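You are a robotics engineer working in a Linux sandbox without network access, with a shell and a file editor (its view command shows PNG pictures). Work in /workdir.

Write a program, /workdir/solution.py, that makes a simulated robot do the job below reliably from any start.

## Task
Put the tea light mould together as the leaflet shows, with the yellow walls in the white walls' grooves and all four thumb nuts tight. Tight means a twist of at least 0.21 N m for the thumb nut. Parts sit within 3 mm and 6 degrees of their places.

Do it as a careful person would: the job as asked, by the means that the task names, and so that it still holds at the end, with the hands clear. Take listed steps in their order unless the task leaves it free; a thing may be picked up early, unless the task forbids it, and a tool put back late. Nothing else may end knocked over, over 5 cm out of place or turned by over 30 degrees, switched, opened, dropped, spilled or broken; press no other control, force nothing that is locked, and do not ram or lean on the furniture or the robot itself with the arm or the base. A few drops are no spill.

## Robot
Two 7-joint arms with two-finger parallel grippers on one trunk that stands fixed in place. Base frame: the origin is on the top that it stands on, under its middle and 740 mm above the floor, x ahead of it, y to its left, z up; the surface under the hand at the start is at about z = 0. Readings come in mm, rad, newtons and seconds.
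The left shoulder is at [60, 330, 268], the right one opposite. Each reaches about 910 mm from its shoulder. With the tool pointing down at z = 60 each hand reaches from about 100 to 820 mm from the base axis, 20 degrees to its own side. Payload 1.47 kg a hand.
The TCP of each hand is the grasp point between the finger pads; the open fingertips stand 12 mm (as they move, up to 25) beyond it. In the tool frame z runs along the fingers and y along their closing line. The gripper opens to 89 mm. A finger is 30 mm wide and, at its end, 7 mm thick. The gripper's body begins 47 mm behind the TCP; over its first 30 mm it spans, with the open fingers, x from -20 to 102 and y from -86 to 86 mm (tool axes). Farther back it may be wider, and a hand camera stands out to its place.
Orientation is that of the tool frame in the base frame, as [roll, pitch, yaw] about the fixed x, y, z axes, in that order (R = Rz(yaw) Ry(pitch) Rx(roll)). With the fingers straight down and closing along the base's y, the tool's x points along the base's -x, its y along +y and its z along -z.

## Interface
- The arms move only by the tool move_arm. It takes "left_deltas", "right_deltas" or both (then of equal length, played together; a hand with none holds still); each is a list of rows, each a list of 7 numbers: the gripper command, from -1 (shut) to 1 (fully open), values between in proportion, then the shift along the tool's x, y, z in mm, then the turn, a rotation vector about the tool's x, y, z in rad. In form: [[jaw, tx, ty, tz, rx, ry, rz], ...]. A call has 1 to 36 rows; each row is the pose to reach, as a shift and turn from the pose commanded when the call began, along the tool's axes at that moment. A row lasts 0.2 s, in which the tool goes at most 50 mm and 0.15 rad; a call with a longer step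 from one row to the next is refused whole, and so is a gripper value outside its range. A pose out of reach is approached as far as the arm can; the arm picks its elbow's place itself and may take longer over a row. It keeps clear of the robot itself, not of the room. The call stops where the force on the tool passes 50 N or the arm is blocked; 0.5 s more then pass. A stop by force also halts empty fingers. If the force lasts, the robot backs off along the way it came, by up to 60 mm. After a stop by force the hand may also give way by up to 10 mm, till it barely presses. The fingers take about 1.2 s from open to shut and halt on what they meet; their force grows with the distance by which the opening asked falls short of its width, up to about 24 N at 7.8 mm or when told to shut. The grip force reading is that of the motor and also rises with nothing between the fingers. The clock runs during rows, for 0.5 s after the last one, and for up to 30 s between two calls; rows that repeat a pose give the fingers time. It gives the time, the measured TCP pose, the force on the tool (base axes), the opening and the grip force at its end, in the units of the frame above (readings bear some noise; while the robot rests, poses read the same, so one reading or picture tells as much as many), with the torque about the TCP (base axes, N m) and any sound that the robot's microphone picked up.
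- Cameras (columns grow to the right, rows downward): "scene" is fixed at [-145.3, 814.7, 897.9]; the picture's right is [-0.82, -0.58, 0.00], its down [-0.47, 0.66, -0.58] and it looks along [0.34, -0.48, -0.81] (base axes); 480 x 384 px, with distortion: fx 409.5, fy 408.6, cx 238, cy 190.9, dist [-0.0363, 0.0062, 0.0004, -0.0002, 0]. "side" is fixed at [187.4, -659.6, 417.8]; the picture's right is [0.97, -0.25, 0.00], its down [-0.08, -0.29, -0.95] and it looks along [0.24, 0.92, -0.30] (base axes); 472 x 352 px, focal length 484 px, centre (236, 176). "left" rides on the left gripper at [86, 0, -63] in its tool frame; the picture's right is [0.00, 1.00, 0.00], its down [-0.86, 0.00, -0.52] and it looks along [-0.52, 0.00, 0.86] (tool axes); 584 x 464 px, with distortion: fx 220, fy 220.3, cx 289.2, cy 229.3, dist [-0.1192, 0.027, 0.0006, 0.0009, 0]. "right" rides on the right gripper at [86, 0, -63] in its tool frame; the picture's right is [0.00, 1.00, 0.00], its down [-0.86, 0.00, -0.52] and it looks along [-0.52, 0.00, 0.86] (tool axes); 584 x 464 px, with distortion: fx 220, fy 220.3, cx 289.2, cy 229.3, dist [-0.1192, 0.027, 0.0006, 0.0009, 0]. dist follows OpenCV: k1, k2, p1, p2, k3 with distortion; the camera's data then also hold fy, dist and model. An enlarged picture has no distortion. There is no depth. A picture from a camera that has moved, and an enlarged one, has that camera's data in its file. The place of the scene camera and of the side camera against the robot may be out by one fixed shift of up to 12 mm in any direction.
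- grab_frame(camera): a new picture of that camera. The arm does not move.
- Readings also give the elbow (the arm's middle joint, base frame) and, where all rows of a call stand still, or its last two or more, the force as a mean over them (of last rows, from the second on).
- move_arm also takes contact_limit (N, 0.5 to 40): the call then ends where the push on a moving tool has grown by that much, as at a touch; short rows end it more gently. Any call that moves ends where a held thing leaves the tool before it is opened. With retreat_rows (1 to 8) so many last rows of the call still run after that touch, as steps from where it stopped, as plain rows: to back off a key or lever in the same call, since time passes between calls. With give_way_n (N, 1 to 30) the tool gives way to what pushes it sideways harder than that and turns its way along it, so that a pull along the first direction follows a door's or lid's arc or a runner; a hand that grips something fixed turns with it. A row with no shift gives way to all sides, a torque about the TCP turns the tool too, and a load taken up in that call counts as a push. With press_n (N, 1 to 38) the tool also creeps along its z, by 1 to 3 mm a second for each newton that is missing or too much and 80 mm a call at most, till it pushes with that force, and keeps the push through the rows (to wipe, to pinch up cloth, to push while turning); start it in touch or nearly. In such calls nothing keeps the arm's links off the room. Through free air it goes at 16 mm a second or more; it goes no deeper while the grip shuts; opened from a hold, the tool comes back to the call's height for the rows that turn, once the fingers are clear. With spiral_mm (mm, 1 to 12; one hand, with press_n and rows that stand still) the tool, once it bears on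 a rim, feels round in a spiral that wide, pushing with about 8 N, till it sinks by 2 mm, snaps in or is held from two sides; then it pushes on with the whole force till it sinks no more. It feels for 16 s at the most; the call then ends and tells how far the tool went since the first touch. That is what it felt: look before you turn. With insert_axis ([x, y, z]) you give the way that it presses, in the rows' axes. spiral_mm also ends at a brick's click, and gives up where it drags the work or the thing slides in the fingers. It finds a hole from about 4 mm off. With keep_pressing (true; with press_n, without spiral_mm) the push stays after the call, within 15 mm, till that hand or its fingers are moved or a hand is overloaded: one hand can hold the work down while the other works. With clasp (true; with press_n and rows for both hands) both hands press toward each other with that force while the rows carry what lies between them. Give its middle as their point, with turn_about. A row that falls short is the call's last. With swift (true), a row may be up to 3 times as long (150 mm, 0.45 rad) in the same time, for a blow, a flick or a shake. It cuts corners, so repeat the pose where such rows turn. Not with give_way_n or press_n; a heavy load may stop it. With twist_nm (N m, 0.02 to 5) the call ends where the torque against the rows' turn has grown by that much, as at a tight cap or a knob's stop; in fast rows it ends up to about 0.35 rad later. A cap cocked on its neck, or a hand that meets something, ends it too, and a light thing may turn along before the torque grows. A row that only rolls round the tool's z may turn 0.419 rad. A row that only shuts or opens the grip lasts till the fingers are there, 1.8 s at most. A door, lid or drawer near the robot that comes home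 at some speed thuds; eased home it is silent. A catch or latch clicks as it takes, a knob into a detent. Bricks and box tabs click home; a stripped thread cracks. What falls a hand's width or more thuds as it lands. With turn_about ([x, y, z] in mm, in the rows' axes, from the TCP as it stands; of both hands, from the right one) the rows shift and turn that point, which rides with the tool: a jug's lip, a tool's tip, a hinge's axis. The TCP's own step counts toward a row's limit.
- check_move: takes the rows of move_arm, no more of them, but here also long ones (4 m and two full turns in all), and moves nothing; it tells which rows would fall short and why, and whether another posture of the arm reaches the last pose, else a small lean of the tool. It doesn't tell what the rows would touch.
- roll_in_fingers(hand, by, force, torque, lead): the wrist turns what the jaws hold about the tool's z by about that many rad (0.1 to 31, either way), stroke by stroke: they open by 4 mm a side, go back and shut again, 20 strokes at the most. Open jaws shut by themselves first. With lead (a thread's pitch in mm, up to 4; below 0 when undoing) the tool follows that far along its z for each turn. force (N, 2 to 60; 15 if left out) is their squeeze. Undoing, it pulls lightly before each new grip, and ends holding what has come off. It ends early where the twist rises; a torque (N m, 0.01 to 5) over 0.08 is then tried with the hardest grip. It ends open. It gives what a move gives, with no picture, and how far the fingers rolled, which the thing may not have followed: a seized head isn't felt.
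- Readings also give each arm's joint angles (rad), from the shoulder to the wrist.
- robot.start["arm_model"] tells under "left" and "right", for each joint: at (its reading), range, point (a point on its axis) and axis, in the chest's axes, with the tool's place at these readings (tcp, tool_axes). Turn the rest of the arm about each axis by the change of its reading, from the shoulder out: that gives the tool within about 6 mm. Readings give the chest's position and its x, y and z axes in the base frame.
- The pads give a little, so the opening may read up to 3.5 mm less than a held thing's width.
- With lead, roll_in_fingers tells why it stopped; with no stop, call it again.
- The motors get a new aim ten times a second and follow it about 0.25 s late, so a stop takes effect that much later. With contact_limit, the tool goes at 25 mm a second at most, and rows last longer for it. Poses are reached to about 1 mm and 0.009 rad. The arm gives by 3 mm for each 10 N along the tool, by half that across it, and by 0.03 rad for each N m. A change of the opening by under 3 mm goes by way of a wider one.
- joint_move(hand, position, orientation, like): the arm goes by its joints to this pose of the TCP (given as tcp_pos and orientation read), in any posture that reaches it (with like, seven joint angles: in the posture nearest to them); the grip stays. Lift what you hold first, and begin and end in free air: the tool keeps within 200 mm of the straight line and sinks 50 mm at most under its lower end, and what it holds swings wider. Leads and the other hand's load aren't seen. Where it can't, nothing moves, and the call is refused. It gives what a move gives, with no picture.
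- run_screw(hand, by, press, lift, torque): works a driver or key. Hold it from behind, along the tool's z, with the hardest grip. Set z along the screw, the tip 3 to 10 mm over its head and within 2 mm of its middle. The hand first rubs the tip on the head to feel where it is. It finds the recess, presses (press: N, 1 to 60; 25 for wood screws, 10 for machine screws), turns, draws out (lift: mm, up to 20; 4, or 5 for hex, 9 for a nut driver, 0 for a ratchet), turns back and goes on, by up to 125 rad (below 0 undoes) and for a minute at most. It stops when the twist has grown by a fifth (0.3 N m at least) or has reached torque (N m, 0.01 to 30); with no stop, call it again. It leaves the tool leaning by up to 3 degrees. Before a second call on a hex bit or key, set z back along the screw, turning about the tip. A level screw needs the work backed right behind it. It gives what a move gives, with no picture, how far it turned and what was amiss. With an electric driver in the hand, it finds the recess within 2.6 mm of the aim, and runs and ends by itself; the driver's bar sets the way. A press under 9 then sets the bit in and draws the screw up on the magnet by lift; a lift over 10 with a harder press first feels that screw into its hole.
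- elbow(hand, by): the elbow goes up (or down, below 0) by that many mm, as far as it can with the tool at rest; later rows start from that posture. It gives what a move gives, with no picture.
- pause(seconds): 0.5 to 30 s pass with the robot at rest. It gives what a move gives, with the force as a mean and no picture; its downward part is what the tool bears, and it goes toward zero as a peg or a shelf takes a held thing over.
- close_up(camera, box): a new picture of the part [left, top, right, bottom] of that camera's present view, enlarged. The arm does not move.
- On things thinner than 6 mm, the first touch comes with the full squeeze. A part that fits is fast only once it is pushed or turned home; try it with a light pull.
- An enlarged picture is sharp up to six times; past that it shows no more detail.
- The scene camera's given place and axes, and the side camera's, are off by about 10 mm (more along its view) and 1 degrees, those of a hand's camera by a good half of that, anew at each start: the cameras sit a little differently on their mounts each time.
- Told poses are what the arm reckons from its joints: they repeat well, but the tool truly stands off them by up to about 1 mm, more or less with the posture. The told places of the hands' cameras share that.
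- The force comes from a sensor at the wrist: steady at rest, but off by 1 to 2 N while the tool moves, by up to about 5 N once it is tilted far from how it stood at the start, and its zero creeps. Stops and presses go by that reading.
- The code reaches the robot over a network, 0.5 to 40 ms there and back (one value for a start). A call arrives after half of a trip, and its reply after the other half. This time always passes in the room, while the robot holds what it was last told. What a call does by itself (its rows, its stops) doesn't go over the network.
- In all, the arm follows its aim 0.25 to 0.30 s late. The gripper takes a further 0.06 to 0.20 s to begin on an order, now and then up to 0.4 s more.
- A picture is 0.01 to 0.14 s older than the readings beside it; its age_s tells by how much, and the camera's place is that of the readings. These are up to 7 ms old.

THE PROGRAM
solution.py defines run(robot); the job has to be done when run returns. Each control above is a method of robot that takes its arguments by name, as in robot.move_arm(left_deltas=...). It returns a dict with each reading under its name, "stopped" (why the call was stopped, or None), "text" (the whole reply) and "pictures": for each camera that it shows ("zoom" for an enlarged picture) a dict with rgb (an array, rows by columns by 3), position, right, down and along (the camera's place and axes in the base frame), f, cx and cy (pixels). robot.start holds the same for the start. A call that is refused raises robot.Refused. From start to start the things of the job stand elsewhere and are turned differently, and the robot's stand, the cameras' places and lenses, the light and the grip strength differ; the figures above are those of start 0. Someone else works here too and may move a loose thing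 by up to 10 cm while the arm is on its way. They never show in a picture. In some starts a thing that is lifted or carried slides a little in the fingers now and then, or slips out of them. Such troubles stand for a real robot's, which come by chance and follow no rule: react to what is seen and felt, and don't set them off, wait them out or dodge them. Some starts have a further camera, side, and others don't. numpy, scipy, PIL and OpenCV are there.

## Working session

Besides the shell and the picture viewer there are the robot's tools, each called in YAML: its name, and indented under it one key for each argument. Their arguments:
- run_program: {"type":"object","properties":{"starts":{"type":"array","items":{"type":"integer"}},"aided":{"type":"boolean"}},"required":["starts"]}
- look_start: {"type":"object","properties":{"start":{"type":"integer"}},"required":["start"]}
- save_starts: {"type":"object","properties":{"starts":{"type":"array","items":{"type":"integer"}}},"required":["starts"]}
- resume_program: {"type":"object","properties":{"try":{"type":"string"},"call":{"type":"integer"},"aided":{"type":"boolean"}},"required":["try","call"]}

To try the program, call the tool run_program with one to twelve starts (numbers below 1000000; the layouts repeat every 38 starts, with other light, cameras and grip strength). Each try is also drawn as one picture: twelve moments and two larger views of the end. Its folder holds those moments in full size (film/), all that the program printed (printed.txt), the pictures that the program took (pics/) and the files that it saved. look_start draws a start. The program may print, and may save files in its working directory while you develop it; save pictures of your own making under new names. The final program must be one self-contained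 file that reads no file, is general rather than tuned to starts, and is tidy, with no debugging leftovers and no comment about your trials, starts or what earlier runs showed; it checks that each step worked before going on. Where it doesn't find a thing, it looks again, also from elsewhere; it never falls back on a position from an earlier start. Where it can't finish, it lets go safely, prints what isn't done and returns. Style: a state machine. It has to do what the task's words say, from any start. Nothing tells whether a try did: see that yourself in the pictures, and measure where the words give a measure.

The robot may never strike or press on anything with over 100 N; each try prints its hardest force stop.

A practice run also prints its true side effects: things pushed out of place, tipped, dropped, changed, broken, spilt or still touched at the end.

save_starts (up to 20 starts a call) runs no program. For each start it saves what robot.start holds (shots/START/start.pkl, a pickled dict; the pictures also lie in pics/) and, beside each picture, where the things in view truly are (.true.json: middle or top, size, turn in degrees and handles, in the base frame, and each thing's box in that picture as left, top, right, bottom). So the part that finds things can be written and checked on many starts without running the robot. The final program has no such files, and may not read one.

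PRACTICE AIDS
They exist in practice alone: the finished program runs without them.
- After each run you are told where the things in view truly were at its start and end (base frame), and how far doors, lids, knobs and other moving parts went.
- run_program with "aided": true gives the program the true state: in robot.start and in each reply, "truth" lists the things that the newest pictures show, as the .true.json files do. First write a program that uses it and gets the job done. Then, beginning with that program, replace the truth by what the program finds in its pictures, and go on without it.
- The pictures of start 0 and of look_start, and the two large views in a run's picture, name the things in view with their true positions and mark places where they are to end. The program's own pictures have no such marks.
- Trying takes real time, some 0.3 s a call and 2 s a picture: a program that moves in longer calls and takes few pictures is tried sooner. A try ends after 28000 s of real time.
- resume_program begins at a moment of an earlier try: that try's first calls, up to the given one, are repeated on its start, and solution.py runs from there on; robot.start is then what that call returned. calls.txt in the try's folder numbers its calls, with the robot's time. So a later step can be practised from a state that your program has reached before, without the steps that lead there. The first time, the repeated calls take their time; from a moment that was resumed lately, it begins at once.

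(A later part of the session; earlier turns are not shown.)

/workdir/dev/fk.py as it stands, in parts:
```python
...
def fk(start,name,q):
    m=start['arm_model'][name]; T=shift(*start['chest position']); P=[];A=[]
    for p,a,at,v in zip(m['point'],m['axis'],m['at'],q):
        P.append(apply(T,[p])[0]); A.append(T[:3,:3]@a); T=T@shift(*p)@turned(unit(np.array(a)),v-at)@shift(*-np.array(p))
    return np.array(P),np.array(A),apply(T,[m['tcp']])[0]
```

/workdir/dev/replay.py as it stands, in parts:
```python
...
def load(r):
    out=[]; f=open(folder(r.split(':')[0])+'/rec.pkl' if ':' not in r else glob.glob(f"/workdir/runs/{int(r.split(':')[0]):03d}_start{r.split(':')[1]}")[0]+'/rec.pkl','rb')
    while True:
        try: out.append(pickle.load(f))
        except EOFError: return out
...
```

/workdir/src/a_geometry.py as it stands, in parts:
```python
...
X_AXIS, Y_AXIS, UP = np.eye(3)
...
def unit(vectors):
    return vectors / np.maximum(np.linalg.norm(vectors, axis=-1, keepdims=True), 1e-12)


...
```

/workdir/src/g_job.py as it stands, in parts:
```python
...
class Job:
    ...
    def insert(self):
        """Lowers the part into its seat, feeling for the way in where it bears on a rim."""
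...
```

```bash
cd /workdir && ls dev runs | head -120 && cat dev/build.py dev/snap.py dev/ed.py dev/S.py dev/tr.py dev/trace.py dev/loose.py dev/rec.py dev/fk.py
```

```text
dev:
S.py
_state.py
at.py
build.py
cols.py
colstat.py
common.py
dimfit.py
dims.py
ed.py
fk.py
lib0.py
loose.py
maps.py
mkresume.py
mksnap.py
mont.py
ov.py
probe.py
prof.py
quick.py
rec.py
rect.py
replay.py
snap.py
t_fall.py
t_nut.py
t_nut2.py
t_plan.py
t_start.py
tr.py
trace.py
views.py

runs:
003_start0
004_start0
005_start1
005_start4
006_start15
007_start20
008_start20
009_start0
009_start20
009_start3
010_start20
010_start21
010_start3
011_start21
011_start28
012_start21
013_start21
014_start1
014_start15
014_start22
014_start31
014_start5
014_start8
015_start22
import glob,sys
def source(dev=True):
    s=''.join(open(f).read() for f in sorted(glob.glob('/workdir/src/*.py')))
    return s
if __name__=='__main__':
    s=source()
    for extra in sys.argv[1:]: s+='\n\n'+open(extra).read()
    open('/workdir/solution.py','w').write(s)
    compile(s,'solution.py','exec'); print(len(s.splitlines()),'lines')
"""Snapshots of a run, rebuilt with the present source.  snap.py RUN:START n1,n2,a-b [cols width] draws them."""
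import sys,pickle,types,functools; sys.path.insert(0,'/workdir/dev')
import replay,S; from S import *; from mont import mont
@functools.lru_cache(maxsize=2)
def data(RUN):
    num,st=RUN.split(':'); f=open(f'/workdir/runs/{int(num):03d}_start{st}/snap.pkl','rb'); out={}
    while True:
        try: d=pickle.load(f); out[d['n']]=d
        except (EOFError,pickle.UnpicklingError): break
    return replay.load(RUN),out
def job_at(RUN,n):
    calls,sn=data(RUN); d=sn[n]; job=Job(replay.Player(calls)); w=job.world; w.plate=d['plate']
    w.scenery=[(getattr(S,a),b) for a,b in d['scenery']]; w.rest=[(getattr(S,a),b) for a,b in d['rest']]
    for k,pose,seat,on in d['parts']:
        p=Part(getattr(S,k),pose); p.seat,p.on_plate=seat,on; w.parts.append(p)
    for m in sorted(sn):
        e=sn[m]; h=job.hands[e['hand']=='right']
        if m<=n: h.mount,h.calibrated=e['mount'],e['cal']
    job.part=None if d['part'] is None else w.parts[d['part']]; job.hand=job.hands[d['hand']=='right']; job.d=d
    return job
def view(RUN,n,job=None):
    calls,sn=data(RUN); d=sn[n]; job=job or job_at(RUN,n); h=job.hands[d['hand']=='right']
    for m in range(n,-1,-1):
        if isinstance(calls[m][2],dict) and h.name+'_tcp_pos' in calls[m][2] and calls[m][0] not in('grab_frame','close_up'): h.read(calls[m][2]); break
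    rep=replay.decode(calls[n][2]); pic=rep['pictures'].get('zoom') or rep['pictures'][h.name]
    v=View(pic,h); v.n=n; return v
def state(d): return [s for s in d['stack'] if s in 'survey search approach grasp set_down align verify reconsider calibrate'.split()][0]
def picture(v,things,label='',hide=True):
    im=draw(v,[(sh,p,(0,0,255)) for sh,p in things if len(sh._samples)],1.5)
    cv2.putText(im,f'{v.n} {label}',(5,25),0,.9,(255,255,0),2); return im
def crop(v,im,pose,mm=60,k=1.5):
    q=apply(inverse(v.camera),pose[None,:3,3]); u=(v.pixels(q)[0]+.5)*k; r=int(mm*v.focal[0]/q[0,2]*k)
    return cv2.resize(cv2.getRectSubPix(im,(2*r,2*r),tuple(map(float,u))),(400,400),interpolation=cv2.INTER_CUBIC)
def numbers(txt,sn):
    out=[]
    for t in txt.split(','):
        a,_,b=t.partition('-'); out+=[n for n in sorted(sn) if int(a)<=n<=int(b or a)]
    return out
if __name__=='__main__':
    RUN=sys.argv[1]; ims=[]
    for n in numbers(sys.argv[2],data(RUN)[1]):
        j=job_at(RUN,n); ims.append(picture(view(RUN,n,j),j.world.things(),state(j.d)))
    mont(ims,'/workdir/tmp/a.png',int(sys.argv[3]) if len(sys.argv)>3 else 2,int(sys.argv[4]) if len(sys.argv)>4 else 700)
def sub(p,a,b,n=1):
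    p='/workdir/src/'+p if not p.startswith('/') else p
    s=open(p).read(); assert a in s,(p,a); open(p,'w').write(s.replace(a,b) if n==0 else s.replace(a,b,n))
def between(p,a,b,new):
    p='/workdir/src/'+p if not p.startswith('/') else p
    s=open(p).read(); i=s.index(a); j=s.index(b,i) if b else len(s); open(p,'w').write(s[:i]+new+s[j:])
"""loads src/*.py as one module"""
import glob
for _f in sorted(glob.glob('/workdir/src/*.py')):
    exec(compile(open(_f).read(),_f,'exec'),globals())
NAMES={'mould core':CORE,'long mould wall':LONG_WALL,'short mould wall':SHORT_WALL,'clamp bar':BAR,'thumb nut':NUT}
def true_pose(t):
    k=NAMES.get(t['name']); yaw=math.radians(t['yaw'])
    if k in (SHORT_WALL,BAR): yaw+=math.pi/2
    z=t['foot_top_z'][0]+k.height/2 if k else 0
    return upright(t['centre'][0],t['centre'][1],z,yaw)
def draw(view,items,k=1.5,hidden=()):
    im=cv2.resize(np.ascontiguousarray(np.clip(view.rgb,0,255).astype(np.uint8)[:,:,::-1]),None,fx=k,fy=k,interpolation=cv2.INTER_CUBIC)
    cam=view.camera
    for shape,pose,col in items:
        if len(shape._samples): pts=shape.visible_edges(pose,cam[:3,3],view.blockers(hidden))[0]
        else: pts=shape.skin
        q=apply(inverse(cam)@pose,pts); q=q[view.shows(q)]
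        for u,v in (view.pixels(q)+.5)*k-.5: cv2.circle(im,(int(round(u*16)),int(round(v*16))),14,col,-1,cv2.LINE_AA,4)
    return im
np.set_printoptions(precision=2,suppress=True,linewidth=170)
import sys,glob,re
r,st=sys.argv[1].split(':'); a=int(sys.argv[2]) if len(sys.argv)>2 else 0; b=int(sys.argv[3]) if len(sys.argv)>3 else 99999
plain=re.compile(r'(approach -> reach|reach -> grasp|grasp -> carry|carry -> align|align -> insert|release -> verify|verify -> choose|choose -> search|carry -> set_down|set_down -> release|tighten -> release|recover -> \w+) *$')
last=set()
for l in open(f'/workdir/runs/{int(r):03d}_start{st}/trace.txt'):
    l=l.rstrip(); m=re.match(r'n(\d+) ',l)
    if m and not a<=int(m.group(1))<=b: continue
    if plain.search(l): continue
    for x,y in (('mould core','C'),('long wall','L'),('short wall','S'),('clamp bar','B'),('thumb nut','N'),(' -> approach','')): l=l.replace(x,y)
    if ' missing [' in l:
        items=re.findall(r'[CLSBN](?:#\d)?T?\([^)]*\)',l)
        def key(i):
            v=[int(x) for x in re.match(r'[^(]*\((-?\d+),(-?\d+),(-?\d+)',i).groups()]; return i.split('(')[0],v
        new=[i for i in items if not any(key(i)[0]==key(j)[0] and max(abs(p-q) for p,q in zip(key(i)[1],key(j)[1]))<4 for j in last)]
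        head=l[:l.index(items[0])] if items else l[:l.index(' missing')]
        last=items; l=head+' '.join(new)+l[l.index(' missing'):]
    print(l[:300])
# ---- development trace ----
import time as _t2
_tf=open('trace.txt','w')
def _log(*a):
    print(*a,file=_tf); _tf.flush()
_rd=Hand.read
def _read(s,reply):
    _rd(s,reply); Hand.t=reply.get('t',0)
Hand.read=_read
def _pp(p):
    return f"{p.kind.name}{'' if p.seat is None else '#%d'%p.seat}{'T' if p.tight else ''}({p.pose[0,3]:.0f},{p.pose[1,3]:.0f},{p.pose[2,3]:.0f}{'' if p.upright else ' up '+str(p.pose[2,:3].round(2))})"
def _wrap(name,f):
    def g(s):
        c=_t2.process_time(); n=getattr(s.robot,'n',0); t=Hand.t; res='EXC'
        try:
            nxt=f(s); res=nxt and nxt.__name__; return nxt
        except Exception as e:
            res='EXC '+repr(e)
            if not isinstance(e,Setback):
                import traceback; _log(traceback.format_exc())
            raise
        finally:
            p=s.plan; ex=''
            if p is not None and name in('choose','reconsider'): ex=f"{p.hand.name} {_pp(p.part)} -> {p.place.seat} {p.place.tool[:3,3].round()} cost {p.cost:.1f} lean {math.atan2(p.pick.tool[2,0],-p.pick.tool[2,2]):.2f} open {p.pick.opening:.0f}"
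            if name in('survey','search'): ex=' '.join(map(_pp,s.world.parts))+f" missing {[s.world.missing(k) for k in LEAFLET_ORDER]} scenery {len(s.world.scenery)} rest {len(s.world.rest)}"
            if name=='insert' and p is not None: ex=f"h {s.height_over_seat():.1f}"
            _log(f"n{n} t{t:.0f} cpu{_t2.process_time()-c:.1f} {name} -> {res} {ex}")
    g.__name__=name; return g
for _n in 'survey search choose inspect approach reach grasp carry set_down align insert tighten unscrew release verify recover reconsider finish'.split():
    setattr(Job,_n,_wrap(_n,getattr(Job,_n)))
# snapshots of the beliefs at each picture
import pickle as _p3
_sf=open('snap.pkl','wb'); _J=[]
_ji=Job.__init__
def _jinit(s,*a):
    _ji(s,*a); _J.append(s)
Job.__init__=_jinit
_vi=View.__init__
def _vinit(s,picture,hand):
    _vi(s,picture,hand); j=_J[-1]; w=j.world; p=j.plan
    nm=lambda sh:[k for k,v in globals().items() if v is sh][0]
    import sys
    f=sys._getframe(); st=[]
    while f: st.append(f.f_code.co_name); f=f.f_back
    _p3.dump(dict(n=j.robot.n,stack=st,hand=hand.name,tool=s.tool,opening=hand.opening,mount=hand.mount,cal=hand.calibrated,plate=w.plate,
        scenery=[(nm(a),b) for a,b in w.scenery],rest=[(nm(a),b) for a,b in w.rest],
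        parts=[(nm(q.kind),q.pose,q.seat,q.on_plate) for q in w.parts],part=w.parts.index(p.part) if p and p.part in w.parts else None,in_hand=p and p.in_hand,holding=j.holding),_sf); _sf.flush()
View.__init__=_vinit
# ---- development: nuts are only set on ----
def tighten(s):
    s.plan.part.tight=True; s.plan.hand.screw(6,0.3,1.0,1); s.plan.part.on_plate=raised(s.plan.part.on_plate,-0.5)
    return s.release
Job.tighten=tighten
# ---- development recorder (not part of the final program) ----
import pickle as _pk, time as _tm, traceback as _tb
class _Rec:
    def __init__(s,robot):
        s._r=robot; s.start=robot.start; s.Refused=robot.Refused; s._f=open('rec.pkl','wb'); s._dump(('start',{},robot.start)); s.n=0
    def _dump(s,item):
        name,kw,rep=item
        if isinstance(rep,dict) and rep.get('pictures'):
            rep=dict(rep,pictures={k:dict(p,rgb=cv2.imencode('.png',p['rgb'])[1]) for k,p in rep['pictures'].items()})
        _pk.dump((name,kw,rep),s._f); s._f.flush()
    def __getattr__(s,name):
        def call(**kw):
            s.n+=1
            try: rep=getattr(s._r,name)(**kw)
            except s.Refused as e:
                s._dump((name,kw,str(e))); raise
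            s._dump((name,kw,rep)); return rep
        return call
_run=run
def run(robot):
    try: _run(_Rec(robot))
    except Exception: print(_tb.format_exc()[-900:])
import sys; sys.path.insert(0,'/workdir/dev')
from S import *
def fk(start,name,q):
    m=start['arm_model'][name]; T=shift(*start['chest position']); P=[];A=[]
    for p,a,at,v in zip(m['point'],m['axis'],m['at'],q):
        P.append(apply(T,[p])[0]); A.append(T[:3,:3]@a); T=T@shift(*p)@turned(unit(np.array(a)),v-at)@shift(*-np.array(p))
    return np.array(P),np.array(A),apply(T,[m['tcp']])[0]
```

View /workdir/start0/pics/000_scene.png

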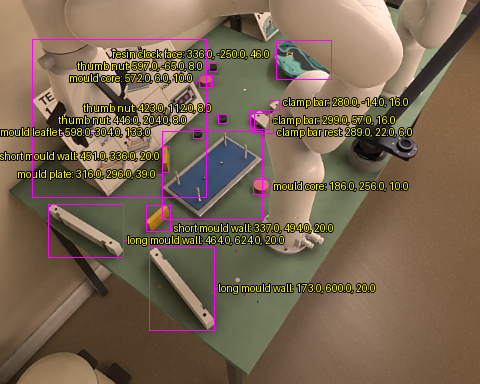

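```bash
cd /workdir && ls shots | tr '\n' ' '; cat dev/replay.py dev/t_plan.py dev/at.py dev/mksnap.py dev/mkresume.py; python3 - <<'E'
import json,glob
for s in range(38):
    th={}
    for f in glob.glob(f'shots/{s}/pics/*.true.json'):
        d=json.load(open(f)); d=d if isinstance(d,list) else d.get('things',d)
        for t in d: th[(t['name'],round(t['centre'][0]),round(t['centre'][1]))]=t
    P=[k for k in th if k[0] in('mould core','long mould wall','short mould wall','clamp bar','thumb nut')]
    o=[(k[0][:12],k[1],k[2]) for k in th if k not in P and 'rest' not in k[0]]
    print(s,len(P),'x',min(k[1] for k in P),max(k[1] for k in P),'y',min(k[2] for k in P),max(k[2] for k in P),sorted(o))
E
```

```text
0 1 10 11 12 13 14 15 16 17 18 19 2 20 21 22 23 24 25 26 27 28 29 3 30 31 32 33 34 35 36 37 4 5 6 7 8 9 """Replays a recorded run offline: python3 dev/replay.py RUN ; or import and use play()."""
import sys,pickle,glob; sys.path.insert(0,'/workdir/dev')
import numpy as np, cv2
def folder(r): return glob.glob(f'/workdir/runs/{int(r):03d}_*')[0]
def load(r):
    out=[]; f=open(folder(r.split(':')[0])+'/rec.pkl' if ':' not in r else glob.glob(f"/workdir/runs/{int(r.split(':')[0]):03d}_start{r.split(':')[1]}")[0]+'/rec.pkl','rb')
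    while True:
        try: out.append(pickle.load(f))
        except EOFError: return out
def decode(rep):
    if isinstance(rep,dict) and rep.get('pictures'):
        rep=dict(rep,pictures={k:dict(p,rgb=cv2.imdecode(p['rgb'],1)) for k,p in rep['pictures'].items()})
    return rep
class End(BaseException): pass
class Player:
    class Refused(Exception): pass
    def __init__(s,calls): s.calls=calls; s.start=decode(calls[0][2]); s.n=0; s.truth=s.start.get('truth')
    def __getattr__(s,name):
        def call(**kw):
            if name=='check_move' and (s.n+1>=len(s.calls) or s.calls[s.n+1][0]!=name): return {'text':'ok'}
            s.n+=1
            while s.n<len(s.calls) and s.calls[s.n][0]=='check_move'!=name: s.n+=1
            if s.n>=len(s.calls) or s.calls[s.n][0]!=name: raise End(f'call {s.n}: {name}')
            rep=s.calls[s.n][2]
            if isinstance(rep,str): raise s.Refused(rep)
            if rep.get('truth'): s.truth=rep['truth']
            return decode(rep)
        return call
def listing(calls,a=0,b=9999):
    last="left"
    for i,(n,kw,rep) in enumerate(calls):
        if not a<=i<=b or n=='start': continue
        h=kw.get('hand') or kw.get('camera') or ('left' if 'left_deltas' in kw else 'right' if 'right_deltas' in kw else last); last=h
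        rows=kw.get(h+'_deltas'); o={k:v for k,v in kw.items() if 'deltas' not in k and k not in('box','hand','camera')}
        if isinstance(rep,str): print(i,n,'REFUSED',rep); continue
        if n=='check_move':
            if 'fall short' in rep['text']: print(i,n,rep['text'][:200])
            continue
        if 't' not in rep or h+'_tcp_pos' not in rep: print(i,n); continue
        print(i,n[:5],h[0],len(rows) if rows else '',o or '',f"t{rep['t']:.0f}",rep[h+'_tcp_pos'],'w',rep[h+'_width'],'F',rep[h+'_force'],'T',rep[h+'_torque'],rep['stopped'] or '')
if __name__=='__main__':
    last='left'
    listing(load(sys.argv[1]),*map(int,sys.argv[2:]))
import sys,time; sys.path.insert(0,'/workdir/dev')
from common import *; from S import *
class R:
    def check_move(s,**k): return {'text':'ok'}
    Refused=Exception
def true_job(s):
    r=R(); r.start=start(s); job=Job(r); w=job.world; job.make_way_for=lambda h:None
    for t in truth(s):
        if t['name'] in NAMES: w.parts.append(Part(NAMES[t['name']],true_pose(t)))
        elif t['name']=='mould plate': w.plate=true_pose(t)
        elif 'leaflet' in t['name']: w.scenery.append((LEAFLET,upright(*t['centre'][:2],0,math.radians(t['yaw']+90))@shift(x=-96)))
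        elif t['name']=='resin clock face': w.scenery.append((CLOCK,shift(*t['centre'][:2])))
    w.note_rest(); job.hands[0].calibrated=True
    return job
def lean(t): return math.atan2(t[2,0],-t[2,2])
def play(job,limit=30,stop=None):
    w=job.world; out=[]
    for _ in range(limit):
        kind=next((k for k in LEAFLET_ORDER if w.open_seats(k)),None)
        if kind is None or stop and stop(): break
        plan=next(filter(None,map(job.best,job.options(kind))),None)
        if plan is None:
            out.append(f"NONE:{kind.name}{[p.pose[:2,3].round() for p in w.loose(kind)]}"); break
        part=plan.part; plan.hand.calibrated=True
        s=f"{plan.hand.name[0]}{plan.cost:.0f}"+(f"/{lean(plan.pick.tool):.2f}" if abs(lean(plan.pick.tool))>.1 else '')
        if plan.place.seat is None:
            part.lay(levelled(part.kind,w.plate@plan.target)); s=f'[{part.kind.name} {s}>{lean(plan.place.tool):.2f} w{plan.width:.0f} o{plan.pick.opening:.0f} at{part.pose[:3,3].round()} drop{part.kind.shape.bottom(w.plate@plan.target):.1f}]'
        else: part.seat=plan.place.seat; part.on_plate=plan.target; part.pose=w.plate@part.on_plate; part.tight=True
        out.append(s)
    return ' '.join(out)
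if __name__=='__main__':
  for s in map(int,sys.argv[1:]):
    t0=time.time(); job=true_job(s); w=job.world
    room=min(job.world.clearance([(gripper(42),w.plate@seat@turned(UP,t)@seating_holds(NUT)[0].tool)],w.parts+[PLATE],60) for seat in NUT.seats for t in NUT.turns)
    print(s,play(job),f'roll-room {room:.0f} {time.time()-t0:.0f}s',flush=True)
"""at.py RUN:START n1 n2 ... : replays with the run's OWN source; returns snapshots (view, world copy) at those picture calls. cached in tmp/snap_RUN.pkl"""
import sys,os,glob,pickle,types,io,copy; sys.path.insert(0,'/workdir/dev')
import replay, numpy as np, cv2
import S
def own(RUN):
    num,st=RUN.split(':')
    src=open(glob.glob(f'/workdir/runs/{int(num):03d}_start{st}/solution.py')[0]).read()
    i=src.index('# ---- development recorder'); j=src.index("print(_tb.format_exc()[-900:])")+len("print(_tb.format_exc()[-900:])")
    rest=src[j:]
    if '# ---- development trace' in rest: rest=rest[:rest.index('# ---- development trace')]
    m=types.ModuleType('M'); sys.modules['M']=m; exec(src[:i]+rest,m.__dict__); return m.__dict__
"""makes snap.pkl for runs that have none, by replay with their own source"""
import sys,os; sys.path.insert(0,'/workdir/dev')
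import at,replay,glob
RUN,upto=sys.argv[1],int(sys.argv[2]); num,st=RUN.split(':'); ns=at.own(RUN)
os.chdir(f'/workdir/runs/{int(num):03d}_start{st}')
t=open('/workdir/dev/trace.py').read(); exec(t[t.index('# snapshots'):],ns)
calls=replay.load(RUN)[:upto]
try: ns['run'](replay.Player(calls))
except replay.End as e: print(RUN,'end',e)
"""mkresume.py RUN:START call  -> dev/_state.py : job state at the first state boundary at or after that call (OWN source)."""
import sys,os,io,glob,pickle,base64,zlib,types; sys.path.insert(0,'/workdir/dev')
import replay
RUN,at=sys.argv[1],int(sys.argv[2]); num,st=RUN.split(':')
src=open(glob.glob(f'/workdir/runs/{int(num):03d}_start{st}/solution.py')[0]).read()
i=src.index('# ---- development recorder'); j=src.index("print(_tb.format_exc()[-900:])")+len("print(_tb.format_exc()[-900:])")
m=types.ModuleType('M'); sys.modules['M']=m; ns=m.__dict__; exec(src[:i]+src[j:],ns)
P=replay.Player(replay.load(RUN)); Job=ns['Job']
class Got(BaseException): pass
names=[n for n in ('survey','choose','approach','grasp','carry','align','insert','tighten','release','verify','recover','finish','set_down','inspect','search') if hasattr(Job,n)]
def wrapf(n,f):
    def g(s):
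        if P.n>=at: raise Got(s,n)
        return f(s)
    g.__name__=n; return g
for n in names: setattr(Job,n,wrapf(n,getattr(Job,n)))
try: ns['run'](P)
except Got as e: job,state=e.args
class Pk(pickle.Pickler):
    def persistent_id(s,o):
        if o is P: return 'robot'
        if isinstance(o,(ns['Shape'],ns['Kind'])):
            for k,v in ns.items():
                if v is o: return k
            for k,v in ns.items():
                if getattr(v,'shape',None) is o: return k+'.shape'
            return 'None'
        if isinstance(o,ns['View']): return 'None'
f=io.BytesIO(); Pk(f).dump(job.__dict__)
open('/workdir/dev/_state.py','w').write(f'''# ---- resume hook ----
import pickle as _p2, io as _io, base64 as _b, zlib as _z
_STATE={base64.b64encode(zlib.compress(f.getvalue()))!r}
def _init(s,robot):
    class U(_p2.Unpickler):
        def persistent_load(u,k): return robot if k=='robot' else eval(k,globals())
        def find_class(u,mod,n): return globals()[n] if mod=='M' else super().find_class(mod,n)
    s.__dict__.update(U(_io.BytesIO(_z.decompress(_b.b64decode(_STATE)))).load())
    s._first=True
    if '_patch' in globals(): _patch(s)
Job.__init__=_init
_sv=Job.survey
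def _survey(s):
    if s._first:
        s._first=False; return s.{state}
    return _sv(s)
_survey.__name__='survey'
Job.survey=_survey
''')
print('resume at call',P.n,'state',state,len(f.getvalue()))
0 12 x 127 597 y -65 624 [('mould leafle', 598, 304), ('mould plate', 316, 296), ('resin clock ', 336, -250)]
1 12 x 83 466 y -250 425 [('mould leafle', 580, 65), ('mould plate', 299, 26), ('resin clock ', 286, -450)]
2 12 x 65 434 y -309 358 [('mould leafle', 567, 112), ('mould plate', 236, 29)]
3 12 x 47 545 y -163 477 [('mould leafle', 622, 158), ('mould plate', 358, 232)]
4 12 x 160 475 y -47 603 [('mould leafle', 621, 277), ('mould plate', 331, 273), ('resin clock ', 336, -250)]
5 12 x 103 545 y -99 599 [('mould leafle', 629, 280), ('mould plate', 330, 274), ('resin clock ', 336, -250)]
6 12 x 91 424 y -251 497 [('mould leafle', 569, 44), ('mould plate', 224, 142)]
7 12 x 128 474 y -294 374 [('mould leafle', 627, 74), ('mould plate', 336, 30), ('resin clock ', 336, -450)]
8 12 x 123 481 y -199 475 [('mould leafle', 615, 201), ('mould plate', 331, 165)]
9 12 x 135 521 y -307 349 [('mould leafle', 555, 34), ('mould plate', 290, 80)]
10 12 x 179 478 y -284 431 [('mould leafle', 629, 78), ('mould plate', 315, 89)]
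11 12 x 96 454 y -282 413 [('mould leafle', 619, 70), ('mould plate', 372, 80)]
12 12 x 42 409 y -31 721 [('clock face b', 286, -100), ('clock leafle', 580, -355), ('mould plate', 237, 426), ('resin clock ', 286, -100)]
13 12 x 136 470 y -256 409 [('mould leafle', 627, 41), ('mould plate', 337, 119)]
14 12 x 159 549 y -339 410 [('mould leafle', 630, 65), ('mould plate', 353, 120)]
15 12 x 117 529 y -354 391 [('mould leafle', 605, 105), ('mould plate', 323, 39), ('resin clock ', 336, -450)]
16 12 x 11 405 y -328 364 [('mould leafle', 557, -1), ('mould plate', 287, 30)]
17 12 x 82 420 y -239 464 [('mould leafle', 582, 119), ('mould plate', 264, 110)]
18 12 x 197 457 y -337 379 [('mould leafle', 630, 65), ('mould plate', 331, 65)]
19 12 x 180 538 y -346 388 [('mould leafle', 614, 66), ('mould plate', 337, 30), ('resin clock ', 336, -450)]
20 12 x 40 413 y -333 242 [('mould leafle', 580, 15), ('mould plate', 265, -4), ('resin clock ', 286, -500)]
21 12 x 95 473 y -285 438 [('mould leafle', 623, 85), ('mould plate', 377, 97)]
22 12 x 64 535 y -380 336 [('mould leafle', 576, 5), ('mould plate', 247, 6), ('resin clock ', 286, -500)]
23 12 x 95 500 y -296 316 [('mould leafle', 614, 43), ('mould plate', 359, -2), ('resin clock ', 336, -450)]
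24 12 x 123 524 y -200 460 [('mould leafle', 580, 115), ('mould plate', 237, 144)]
25 12 x 130 509 y -276 398 [('mould leafle', 630, 65), ('mould plate', 321, 95)]
26 12 x 145 577 y -291 374 [('mould leafle', 626, 27), ('mould plate', 370, 60), ('resin clock ', 336, -450)]
27 12 x 60 478 y -172 532 [('mould leafle', 569, 216), ('mould plate', 309, 285)]
28 12 x 139 523 y -328 406 [('mould leafle', 630, 65), ('mould plate', 293, 44)]
29 12 x 137 522 y 4 667 [('mould plate', 337, 323), ('resin clock ', 336, -150)]
30 12 x 137 596 y -211 499 [('mould leafle', 630, 223), ('mould plate', 268, 105)]
31 12 x 81 425 y -348 303 [('mould leafle', 580, 15), ('mould plate', 273, 31)]
32 12 x 173 516 y -367 386 [('mould leafle', 595, 101), ('mould plate', 253, 19), ('resin clock ', 336, -450)]
33 12 x 134 534 y -365 260 [('mould leafle', 580, 43), ('mould plate', 281, 15)]
34 12 x 174 482 y -207 457 [('mould leafle', 633, 178), ('mould plate', 331, 165)]
35 12 x 104 430 y -293 317 [('mould leafle', 577, 26), ('mould plate', 246, 15)]
36 12 x 123 569 y -294 398 [('mould leafle', 600, 92), ('mould plate', 281, 8)]
37 12 x 93 559 y -330 423 [('mould leafle', 628, 98), ('mould plate', 179, 13), ('resin clock ', 336, -450)]
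```

```bash
cd /workdir && python3 dev/tr.py 14:5 | head -70; echo ======; python3 dev/tr.py 14:31 | head -40; echo =====;  python3 dev/tr.py 14:22 | head -60
```

```text
n0 t0 cpu12.1 survey -> choose C(435,-99,10) C(125,12,10) L(474,283,20) L(351,475,20) S(103,474,20) S(546,599,20) B(316,-20,16) B(270,39,16) N(489,-0,8) N(484,109,8) N(413,84,8) N(118,212,8) missing [0, 0, 0, 0, 0] scenery 3 rest 1
n36 t45 cpu1.7 choose left C(435,-99,10) -> 1 [338. 241.  47.] cost 1.0 lean 0.00 open 56
n55 t77 cpu0.0 insert -> release h 0.4
n59 t83 cpu0.9 choose left C(125,12,10) -> 0 [321. 307.  47.] cost 2.3 lean 0.00 open 56
n78 t103 cpu0.0 insert -> release h -0.2
n83 t110 cpu0.6 choose left L(351,475,20) -> 1 [293. 265.  66.] cost 3.3 lean 0.00 open 36
n102 t130 cpu0.0 insert -> release h 0.1
n106 t140 cpu0.2 choose left L(474,283,20) -> 0 [367. 284.  66.] cost 3.6 lean 0.00 open 36
n125 t164 cpu0.0 insert -> release h 0.6
n129 t173 cpu0.6 choose left S(546,599,20) -> 0 [310. 349.  66.] cost 3.4 lean 0.00 open 28
n148 t197 cpu0.0 insert -> release h 0.2
n152 t204 cpu0.2 choose left S(103,474,20) -> 1 [354. 201.  70.] cost 10.1 lean -0.50 open 28
n171 t228 cpu0.0 insert -> release h -0.2
n175 t235 cpu0.4 choose left B(270,39,16) -> 1 [352. 186.  86.] cost 3.6 lean 0.00 open 52
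n194 t252 cpu0.0 insert -> release h 0.6
n198 t258 cpu0.1 choose left B(316,-20,16) -> 0 [307. 363.  86.] cost 3.7 lean 0.00 open 52
n217 t276 cpu0.0 insert -> release h 0.0
n221 t283 cpu4.8 choose left N(413,84,8) -> 1 [390. 195.  95.] cost 1.2 lean 0.00 open 43
n240 t306 cpu0.0 insert -> tighten h 6.8
n246 t337 cpu2.6 choose left N(484,109,8) -> 3 [317. 176.  97.] cost 1.3 lean 0.00 open 43
n247 t337 cpu0.2 approach -> choose
n251 t345 cpu3.7 search -> choose C#1(338,241,30) C#0(321,307,30) L#0(367,284,40) L#1(293,265,41) S#1(349,200,41) S#0(310,349,41) B#0(307,363,65) B#1(354,186,65) N#1T(391,195,82) missing [0, 0, 0, 0, 1] scenery 3 rest 1
n268 t364 cpu4.3 search -> choose N(490,-0,7) missing [0, 0, 0, 0, 0] scenery 3 rest 1
n285 t384 cpu2.6 choose left N(484,109,8) -> 3 [317. 176.  97.] cost 1.3 lean 0.00 open 43
n286 t384 cpu0.1 approach -> choose
n290 t396 cpu4.3 search -> choose  missing [0, 0, 0, 0, 0] scenery 3 rest 1
n307 t415 cpu2.8 choose left N(484,109,8) -> 3 [317. 176.  97.] cost 1.3 lean 0.00 open 43
n308 t415 cpu0.2 approach -> choose
n312 t427 cpu4.3 search -> choose  missing [0, 0, 0, 0, 0] scenery 3 rest 1
n329 t446 cpu2.9 choose left N(484,109,8) -> 3 [317. 176.  97.] cost 1.3 lean 0.00 open 43
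n330 t446 cpu0.1 approach -> choose
n334 t459 cpu4.6 search -> choose  missing [0, 0, 0, 0, 0] scenery 3 rest 1
n351 t478 cpu2.7 choose left N(484,109,8) -> 3 [317. 176.  97.] cost 1.3 lean 0.00 open 43
n352 t478 cpu0.2 approach -> choose
n356 t490 cpu4.0 search -> choose  missing [0, 0, 0, 0, 0] scenery 3 rest 1
n373 t509 cpu2.6 choose left N(484,109,8) -> 3 [317. 176.  97.] cost 1.3 lean 0.00 open 43
n374 t509 cpu0.1 approach -> choose
n378 t521 cpu4.5 search -> choose  missing [0, 0, 0, 0, 0] scenery 3 rest 1
n395 t540 cpu2.7 choose left N(484,109,8) -> 3 [317. 176.  97.] cost 1.3 lean 0.00 open 43
n396 t540 cpu0.1 approach -> choose
n400 t552 cpu4.8 search -> choose  missing [0, 0, 0, 0, 0] scenery 3 rest 1
n417 t572 cpu2.7 choose left N(484,109,8) -> 3 [317. 176.  97.] cost 1.3 lean 0.00 open 43
n418 t572 cpu0.1 approach -> choose
n422 t584 cpu4.8 search -> choose  missing [0, 0, 0, 0, 0] scenery 3 rest 1
n439 t603 cpu2.9 choose left N(484,109,8) -> 3 [317. 176.  97.] cost 1.3 lean 0.00 open 43
n440 t603 cpu0.2 approach -> choose
n444 t616 cpu4.4 search -> choose  missing [0, 0, 0, 0, 0] scenery 3 rest 1
n461 t635 cpu2.8 choose left N(484,109,8) -> 3 [317. 176.  97.] cost 1.3 lean 0.00 open 43
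n462 t635 cpu0.1 approach -> choose
n466 t648 cpu4.1 search -> choose  missing [0, 0, 0, 0, 0] scenery 3 rest 1
n483 t667 cpu2.7 choose left N(484,109,8) -> 3 [317. 176.  97.] cost 1.3 lean 0.00 open 43
n484 t667 cpu0.1 approach -> choose
n488 t678 cpu4.8 search -> choose  missing [0, 0, 0, 0, 0] scenery 3 rest 1
n505 t698 cpu2.7 choose left N(484,109,8) -> 3 [317. 176.  97.] cost 1.3 lean 0.00 open 43
n506 t698 cpu0.1 approach -> choose
n510 t710 cpu4.3 search -> choose  missing [0, 0, 0, 0, 0] scenery 3 rest 1
n527 t729 cpu2.5 choose left N(484,109,8) -> 3 [317. 176.  97.] cost 1.3 lean 0.00 open 43
n528 t729 cpu0.1 approach -> choose
n532 t741 cpu4.7 search -> choose  missing [0, 0, 0, 0, 0] scenery 3 rest 1
n549 t760 cpu2.6 choose left N(484,109,8) -> 3 [317. 176.  97.] cost 1.3 lean 0.00 open 43
n550 t760 cpu0.1 approach -> choose
n554 t773 cpu4.2 search -> choose  missing [0, 0, 0, 0, 0] scenery 3 rest 1
n571 t792 cpu2.6 choose left N(484,109,8) -> 3 [317. 176.  97.] cost 1.3 lean 0.00 open 43
n572 t792 cpu0.1 approach -> choose
n576 t804 cpu4.7 search -> choose  missing [0, 0, 0, 0, 0] scenery 3 rest 1
n593 t823 cpu2.9 choose left N(484,109,8) -> 3 [317. 176.  97.] cost 1.3 lean 0.00 open 43
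n594 t823 cpu0.2 approach -> choose
n598 t836 cpu4.3 search -> choose  missing [0, 0, 0, 0, 0] scenery 3 rest 1
n615 t855 cpu2.6 choose left N(484,109,8) -> 3 [317. 176.  97.] cost 1.3 lean 0.00 open 43
n616 t855 cpu0.1 approach -> choose
======
n0 t0 cpu14.0 survey -> choose C(128,48,10) C(132,-76,10) L(421,303,20) L(284,208,20) S(422,154,20) S(78,211,20) B(316,-348,16) B(320,-273,16) N(388,-144,8) N(424,-48,8) N(388,65,8) N(114,-220,8) missing [0, 0, 0, 0, 0] scenery 2 rest 1
n36 t44 cpu1.1 choose left C(132,-76,10) -> 1 [273.  -3.  47.] cost 0.7 lean 0.00 open 56
n46 t70 cpu0.0 carry -> EXC Setback('the arm was stopped in row 3 (left hand): the held thing left the tool; the commanded pose is now the measured one')
n50 t73 cpu4.4 search -> choose C(181,-27,10 up [-0. -0. -1.]) missing [0, 0, 0, 0, 0] scenery 2 rest 1
n67 t92 cpu15.2 choose left C(181,-27,10 up [-0. -0. -1.]) -> None [ 281. -175.   31.] cost 40.8 lean -0.39 open 56
n86 t138 cpu3.3 choose -> EXC Setback('no clear way')
n88 t144 cpu0.3 survey -> EXC Setback('the plate was not found') C(299,-180,20 up [1. 0. 0.]) missing [0, 0, 0, 0, 0] scenery 2 rest 1
n96 t147 cpu0.3 survey -> EXC Setback('the plate was not found')  missing [0, 0, 0, 0, 0] scenery 2 rest 1
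n102 t150 cpu0.3 survey -> EXC Setback('the plate was not found')  missing [0, 0, 0, 0, 0] scenery 2 rest 1
n108 t152 cpu0.3 survey -> EXC Setback('the plate was not found')  missing [0, 0, 0, 0, 0] scenery 2 rest 1
n114 t155 cpu0.3 survey -> EXC Setback('the plate was not found')  missing [0, 0, 0, 0, 0] scenery 2 rest 1
n120 t157 cpu0.3 survey -> EXC Setback('the plate was not found')  missing [0, 0, 0, 0, 0] scenery 2 rest 1
n126 t159 cpu0.3 survey -> EXC Setback('the plate was not found')  missing [0, 0, 0, 0, 0] scenery 2 rest 1
n132 t161 cpu0.3 survey -> EXC Setback('the plate was not found')  missing [0, 0, 0, 0, 0] scenery 2 rest 1
n138 t163 cpu0.3 survey -> EXC Setback('the plate was not found')  missing [0, 0, 0, 0, 0] scenery 2 rest 1
n144 t166 cpu0.3 survey -> EXC Setback('the plate was not found')  missing [0, 0, 0, 0, 0] scenery 2 rest 1
n150 t168 cpu0.3 survey -> EXC Setback('the plate was not found')  missing [0, 0, 0, 0, 0] scenery 2 rest 1
n156 t170 cpu0.3 survey -> EXC Setback('the plate was not found')  missing [0, 0, 0, 0, 0] scenery 2 rest 1
n162 t172 cpu0.3 survey -> EXC Setback('the plate was not found')  missing [0, 0, 0, 0, 0] scenery 2 rest 1
n168 t174 cpu0.3 survey -> EXC Setback('the plate was not found')  missing [0, 0, 0, 0, 0] scenery 2 rest 1
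n174 t177 cpu0.3 survey -> EXC Setback('the plate was not found')  missing [0, 0, 0, 0, 0] scenery 2 rest 1
n180 t179 cpu0.3 survey -> EXC Setback('the plate was not found')  missing [0, 0, 0, 0, 0] scenery 2 rest 1
n186 t181 cpu0.3 survey -> EXC Setback('the plate was not found')  missing [0, 0, 0, 0, 0] scenery 2 rest 1
n192 t183 cpu0.3 survey -> EXC Setback('the plate was not found')  missing [0, 0, 0, 0, 0] scenery 2 rest 1
n198 t185 cpu0.3 survey -> EXC Setback('the plate was not found')  missing [0, 0, 0, 0, 0] scenery 2 rest 1
n204 t188 cpu0.3 survey -> EXC Setback('the plate was not found')  missing [0, 0, 0, 0, 0] scenery 2 rest 1
n210 t190 cpu0.3 survey -> EXC Setback('the plate was not found')  missing [0, 0, 0, 0, 0] scenery 2 rest 1
n216 t192 cpu0.3 survey -> EXC Setback('the plate was not found')  missing [0, 0, 0, 0, 0] scenery 2 rest 1
n222 t194 cpu0.3 survey -> EXC Setback('the plate was not found')  missing [0, 0, 0, 0, 0] scenery 2 rest 1
n228 t196 cpu0.3 survey -> EXC Setback('the plate was not found')  missing [0, 0, 0, 0, 0] scenery 2 rest 1
n234 t198 cpu0.3 survey -> EXC Setback('the plate was not found')  missing [0, 0, 0, 0, 0] scenery 2 rest 1
n240 t201 cpu0.3 survey -> EXC Setback('the plate was not found')  missing [0, 0, 0, 0, 0] scenery 2 rest 1
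n246 t203 cpu0.3 survey -> EXC Setback('the plate was not found')  missing [0, 0, 0, 0, 0] scenery 2 rest 1
n252 t205 cpu0.3 survey -> EXC Setback('the plate was not found')  missing [0, 0, 0, 0, 0] scenery 2 rest 1
n256 t205 cpu0.1 finish -> None
=====
n0 t0 cpu14.4 survey -> choose C(399,61,10) C(64,-116,10) L(486,336,20) L(294,254,20) S(338,185,20) S(441,183,20) B(301,-247,16) B(313,-321,16) N(327,-170,8) N(155,-212,8) N(535,-274,8) missing [0, 0, 0, 0, 1] scenery 2 rest 1
n36 t44 cpu4.7 search -> choose N(620,-627,8 up [ 0.48  0.07 -0.88]) missing [0, 0, 0, 0, 0] scenery 2 rest 1
n53 t73 cpu7.0 choose right N(620,-627,8 up [ 0.48  0.   -0.88]) -> None [ 408. -114.   30.] cost 37.9 lean -0.28 open 43
n56 t89 cpu1.0 approach -> EXC Setback('the N is not where it was')
n78 t119 cpu3.9 search -> choose  missing [0, 0, 0, 0, 1] scenery 2 rest 1
n99 t139 cpu3.6 search -> choose  missing [0, 0, 0, 0, 1] scenery 2 rest 1
n116 t159 cpu4.9 search -> choose N(146,-378,7) missing [0, 0, 0, 0, 0] scenery 2 rest 1
n133 t178 cpu1.9 choose right C(399,61,10) -> 0 [244.  40.  47.] cost 0.7 lean 0.00 open 56
n152 t207 cpu0.0 insert -> release h -0.4
n157 t215 cpu0.7 choose left C(64,-116,10) -> 1 [249. -28.  47.] cost 2.0 lean 0.00 open 56
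n178 t243 cpu0.0 insert -> release h -0.1
n183 t252 cpu0.8 choose left L(294,254,20) -> 0 [284.   9.  66.] cost 3.3 lean 0.00 open 36
n202 t272 cpu0.0 insert -> release h 0.2
n206 t280 cpu0.2 choose left L(486,336,20) -> 1 [209.   3.  66.] cost 3.4 lean 0.00 open 36
n225 t301 cpu0.0 insert -> release h 0.1
n229 t309 cpu0.8 choose left S(337,184,20) -> 0 [240.  83.  66.] cost 3.0 lean 0.00 open 28
n248 t328 cpu0.0 insert -> release h 1.0
n252 t336 cpu0.3 choose left S(441,182,20) -> 1 [252. -71.  66.] cost 3.4 lean 0.00 open 28
n271 t355 cpu0.0 insert -> release h 0.1
n275 t363 cpu0.6 choose right B(301,-247,16) -> 1 [254. -85.  86.] cost 3.3 lean 0.00 open 52
n296 t386 cpu0.0 insert -> release h 0.6
n300 t392 cpu0.3 choose right B(313,-320,16) -> 0 [242.  98.  85.] cost 3.7 lean 0.00 open 52
n319 t411 cpu0.0 insert -> release h 0.3
n324 t419 cpu6.5 choose left N(328,-169,8) -> 1 [292. -83.  96.] cost 1.2 lean 0.00 open 43
n345 t451 cpu0.0 insert -> tighten h 5.8
n351 t493 cpu2.6 choose right N(536,-275,8) -> 3 [216. -88.  98.] cost 1.7 lean 0.00 open 43
n365 t516 cpu0.1 align -> EXC Setback('the plate is not where it was')
n368 t518 cpu1.4 reconsider -> carry right N(215,-88,239) -> 2 [280. 102.  96.] cost 1.7 lean 0.00 open 43
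n385 t531 cpu0.0 insert -> tighten h 6.5
n391 t571 cpu15.2 choose -> EXC Setback('no N within sight and reach')
n436 t594 cpu4.5 survey -> EXC Setback('the plate was not found') C#0(243,40,29) C#1(248,-28,29) L#1(208,4,40) L#0(284,9,38) S#0(241,83,39) S#1(251,-71,39) B#1(252,-85,63) B#0(240,98,63) N#1T(290,-83,79) N#2T(278,101,80) missing [0, 0, 0, 0, 0] scenery 2 rest 1
n454 t613 cpu4.6 survey -> EXC Setback('the plate was not found')  missing [0, 0, 0, 0, 0] scenery 2 rest 1
n472 t632 cpu4.3 survey -> EXC Setback('the plate was not found')  missing [0, 0, 0, 0, 0] scenery 2 rest 1
n490 t649 cpu4.3 survey -> EXC Setback('the plate was not found')  missing [0, 0, 0, 0, 0] scenery 2 rest 1
n508 t667 cpu4.5 survey -> EXC Setback('the plate was not found')  missing [0, 0, 0, 0, 0] scenery 2 rest 1
n526 t685 cpu4.4 survey -> EXC Setback('the plate was not found')  missing [0, 0, 0, 0, 0] scenery 2 rest 1
n544 t703 cpu4.7 survey -> EXC Setback('the plate was not found')  missing [0, 0, 0, 0, 0] scenery 2 rest 1
n562 t721 cpu5.2 survey -> EXC Setback('the plate was not found')  missing [0, 0, 0, 0, 0] scenery 2 rest 1
n580 t740 cpu4.1 survey -> EXC Setback('the plate was not found')  missing [0, 0, 0, 0, 0] scenery 2 rest 1
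n598 t757 cpu4.2 survey -> EXC Setback('the plate was not found')  missing [0, 0, 0, 0, 0] scenery 2 rest 1
n616 t775 cpu4.6 survey -> EXC Setback('the plate was not found')  missing [0, 0, 0, 0, 0] scenery 2 rest 1
n634 t793 cpu4.6 survey -> EXC Setback('the plate was not found')  missing [0, 0, 0, 0, 0] scenery 2 rest 1
n652 t811 cpu4.5 survey -> EXC Setback('the plate was not found')  missing [0, 0, 0, 0, 0] scenery 2 rest 1
n670 t829 cpu5.0 survey -> EXC Setback('the plate was not found')  missing [0, 0, 0, 0, 0] scenery 2 rest 1
n688 t848 cpu4.8 survey -> EXC Setback('the plate was not found')  missing [0, 0, 0, 0, 0] scenery 2 rest 1
n706 t866 cpu4.2 survey -> EXC Setback('the plate was not found')  missing [0, 0, 0, 0, 0] scenery 2 rest 1
n724 t884 cpu4.5 survey -> EXC Setback('the plate was not found')  missing [0, 0, 0, 0, 0] scenery 2 rest 1
n742 t902 cpu4.5 survey -> EXC Setback('the plate was not found')  missing [0, 0, 0, 0, 0] scenery 2 rest 1
n760 t920 cpu4.2 survey -> EXC Setback('the plate was not found')  missing [0, 0, 0, 0, 0] scenery 2 rest 1
n778 t937 cpu4.9 survey -> EXC Setback('the plate was not found')  missing [0, 0, 0, 0, 0] scenery 2 rest 1
n796 t955 cpu4.8 survey -> EXC Setback('the plate was not found')  missing [0, 0, 0, 0, 0] scenery 2 rest 1
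n814 t974 cpu4.4 survey -> EXC Setback('the plate was not found')  missing [0, 0, 0, 0, 0] scenery 2 rest 1
n832 t992 cpu4.1 survey -> EXC Setback('the plate was not found')  missing [0, 0, 0, 0, 0] scenery 2 rest 1
n850 t1009 cpu4.7 survey -> EXC Setback('the plate was not found')  missing [0, 0, 0, 0, 0] scenery 2 rest 1
n868 t1027 cpu4.1 survey -> EXC Setback('the plate was not found')  missing [0, 0, 0, 0, 0] scenery 2 rest 1
n886 t1045 cpu4.1 survey -> EXC Setback('the plate was not found')  missing [0, 0, 0, 0, 0] scenery 2 rest 1
n904 t1062 cpu4.5 survey -> EXC Setback('the plate was not found')  missing [0, 0, 0, 0, 0] scenery 2 rest 1
n920 t1074 cpu0.0 finish -> None
```

```bash
cd /workdir && cat > tmp/t1.py <<'E'
import sys; sys.path.insert(0,'/workdir/dev')
from fk import *; import replay
calls=replay.load('14:15'); st=calls[0][2]
m=st['arm_model']['left']
for k in m: print(k,np.array(m[k]).round(2).tolist())
P,A,t=fk(st,'left',np.zeros(7)); print(P,A,t)
for c in calls:
    if c[0]=='check_move': print(c[2]); break
for RUN in ('14:15','14:5','14:22','14:31'):
  calls=replay.load(RUN); st=calls[0][2]; out=[]
  for i,(n,kw,rep) in enumerate(calls[:420]):
    if n=='move_arm' and kw.get('contact_limit'):
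        h='left' if 'left_deltas' in kw else 'right'
        q=rep[h+'_joint angles']; P,A,t=fk(st,h,q); s,e,w=P[1],np.array(rep[h+'_elbow']),P[4]
        u=unit(w-s); r=(e-s)-((e-s)@u)*u; up=unit(UP-u[2]*u)
        out.append(f"{h[0]}{i}:{math.atan2(np.cross(up,r)@u,up@r):.1f}/{e[2]:.0f}")
  print(RUN,' '.join(out))
E
python3 tmp/t1.py
```

```text
at [1.25, -0.43, -0.92, 2.05, -0.35, 1.37, -2.7]
range [[-3.05, 3.05], [-2.02, 2.06], [-3.05, 3.05], [-0.05, 3.16], [-3.05, 3.05], [-1.66, 3.11], [-3.05, 3.05]]
point [[60.0, 330.0, 0.0], [60.0, 330.0, 0.0], [22.0, 445.0, 266.8], [70.7, 430.5, 280.0], [397.5, 302.0, 284.0], [397.5, 302.0, 284.0], [466.2, 269.4, 187.0]]
axis [[0.0, 0.0, -1.0], [0.95, 0.31, 0.0], [0.13, -0.39, -0.91], [0.35, 0.88, -0.33], [-0.88, 0.43, 0.2], [0.43, 0.9, 0.0], [-0.0, -0.0, 1.0]]Traceback (most recent call last):
  File "/workdir/tmp/t1.py", line 5, in <module>
    for k in m: print(k,np.array(m[k]).round(2).tolist())
                        ~~~~~~~~~~~~~~~~~~~~^^^
numpy._core._exceptions._UFuncOutputCastingError: Cannot cast ufunc 'multiply' output from dtype('float64') to dtype('bool') with casting rule 'same_kind'
```

```bash
cd /workdir && sed -i 's/for k in m: print(k,np.array(m\[k\]).round(2).tolist())/print({k:m[k] for k in m if k not in ("at","range","point","axis")})/' tmp/t1.py && python3 tmp/t1.py
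```

```text
{'slides': [False, False, False, False, False, False, False], 'tcp': [466.5, 269.9, 37.2], 'tool_axes': [[-1.0, 0.0035, -0.0021], [0.0035, 1.0, 0.0039], [0.0021, 0.0039, -1.0]]}
[[  60.    330.1   267.9 ]
 [  60.    330.1   267.9 ]
 [  59.97  330.08  560.9 ]
 [ 112.47  330.01  560.92]
 [  34.93  330.02  903.43]
 [  34.93  330.02  903.43]
 [ -41.09  330.1  1000.45]] [[ 0.  0. -1.]
 [ 0.  1.  0.]
 [-0.  0. -1.]
 [ 0.  1.  0.]
 [ 0.  0. -1.]
 [ 0.  1.  0.]
 [-0.  0. -1.]] [ -41.1   330.18 1150.26]
{'stopped': None, 'text': 'every row is in reach', 'every row is in reach': '', 'pictures': {}}
14:15 l43:0.5/532 l56:-0.2/540 l66:0.3/541 l79:-0.4/515 l89:0.2/561 l102:-0.1/549 l112:0.0/566 l125:0.0/562 l135:-0.1/543 l148:0.2/559 l158:-0.3/521 l186:-0.3/519 l199:0.3/541 l202:0.2/555 l219:0.3/535 l229:0.6/436 l242:0.3/536 r270:0.4/547 r283:-0.3/519 r296:-0.1/434 l325:-1.7/244 l338:-1.8/233 l393:-0.9/395 l406:-0.8/466 l417:-0.4/501
14:5 l43:-0.1/478 l56:0.0/566 l66:0.0/562 l79:0.1/560 l90:-0.0/564 l103:-0.1/551 l113:-0.0/548 l126:-0.0/565 l136:0.2/492 l149:-0.1/554 l159:-0.6/507 l172:0.0/551 l182:-0.0/559 l195:0.0/566 l205:-0.1/540 l218:-0.1/546 l228:-0.0/539 l241:0.0/566
14:22 r140:0.3/490 r153:0.2/545 l166:0.3/521 l179:0.2/545 l190:-0.6/515 l203:-0.4/537 l213:-0.5/512 l226:-0.1/561 l236:-0.2/556 l249:-0.2/561 l259:-0.5/520 l272:0.2/541 r284:-0.2/557 r297:-0.5/535 r307:-0.1/561 r320:-0.4/523 l333:0.1/482 l346:0.0/546 r360:0.0/523 r369:-0.2/545 r386:0.1/541
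14:31 l43:-0.2/536 l74:-0.1/545 l83:-0.5/445
```

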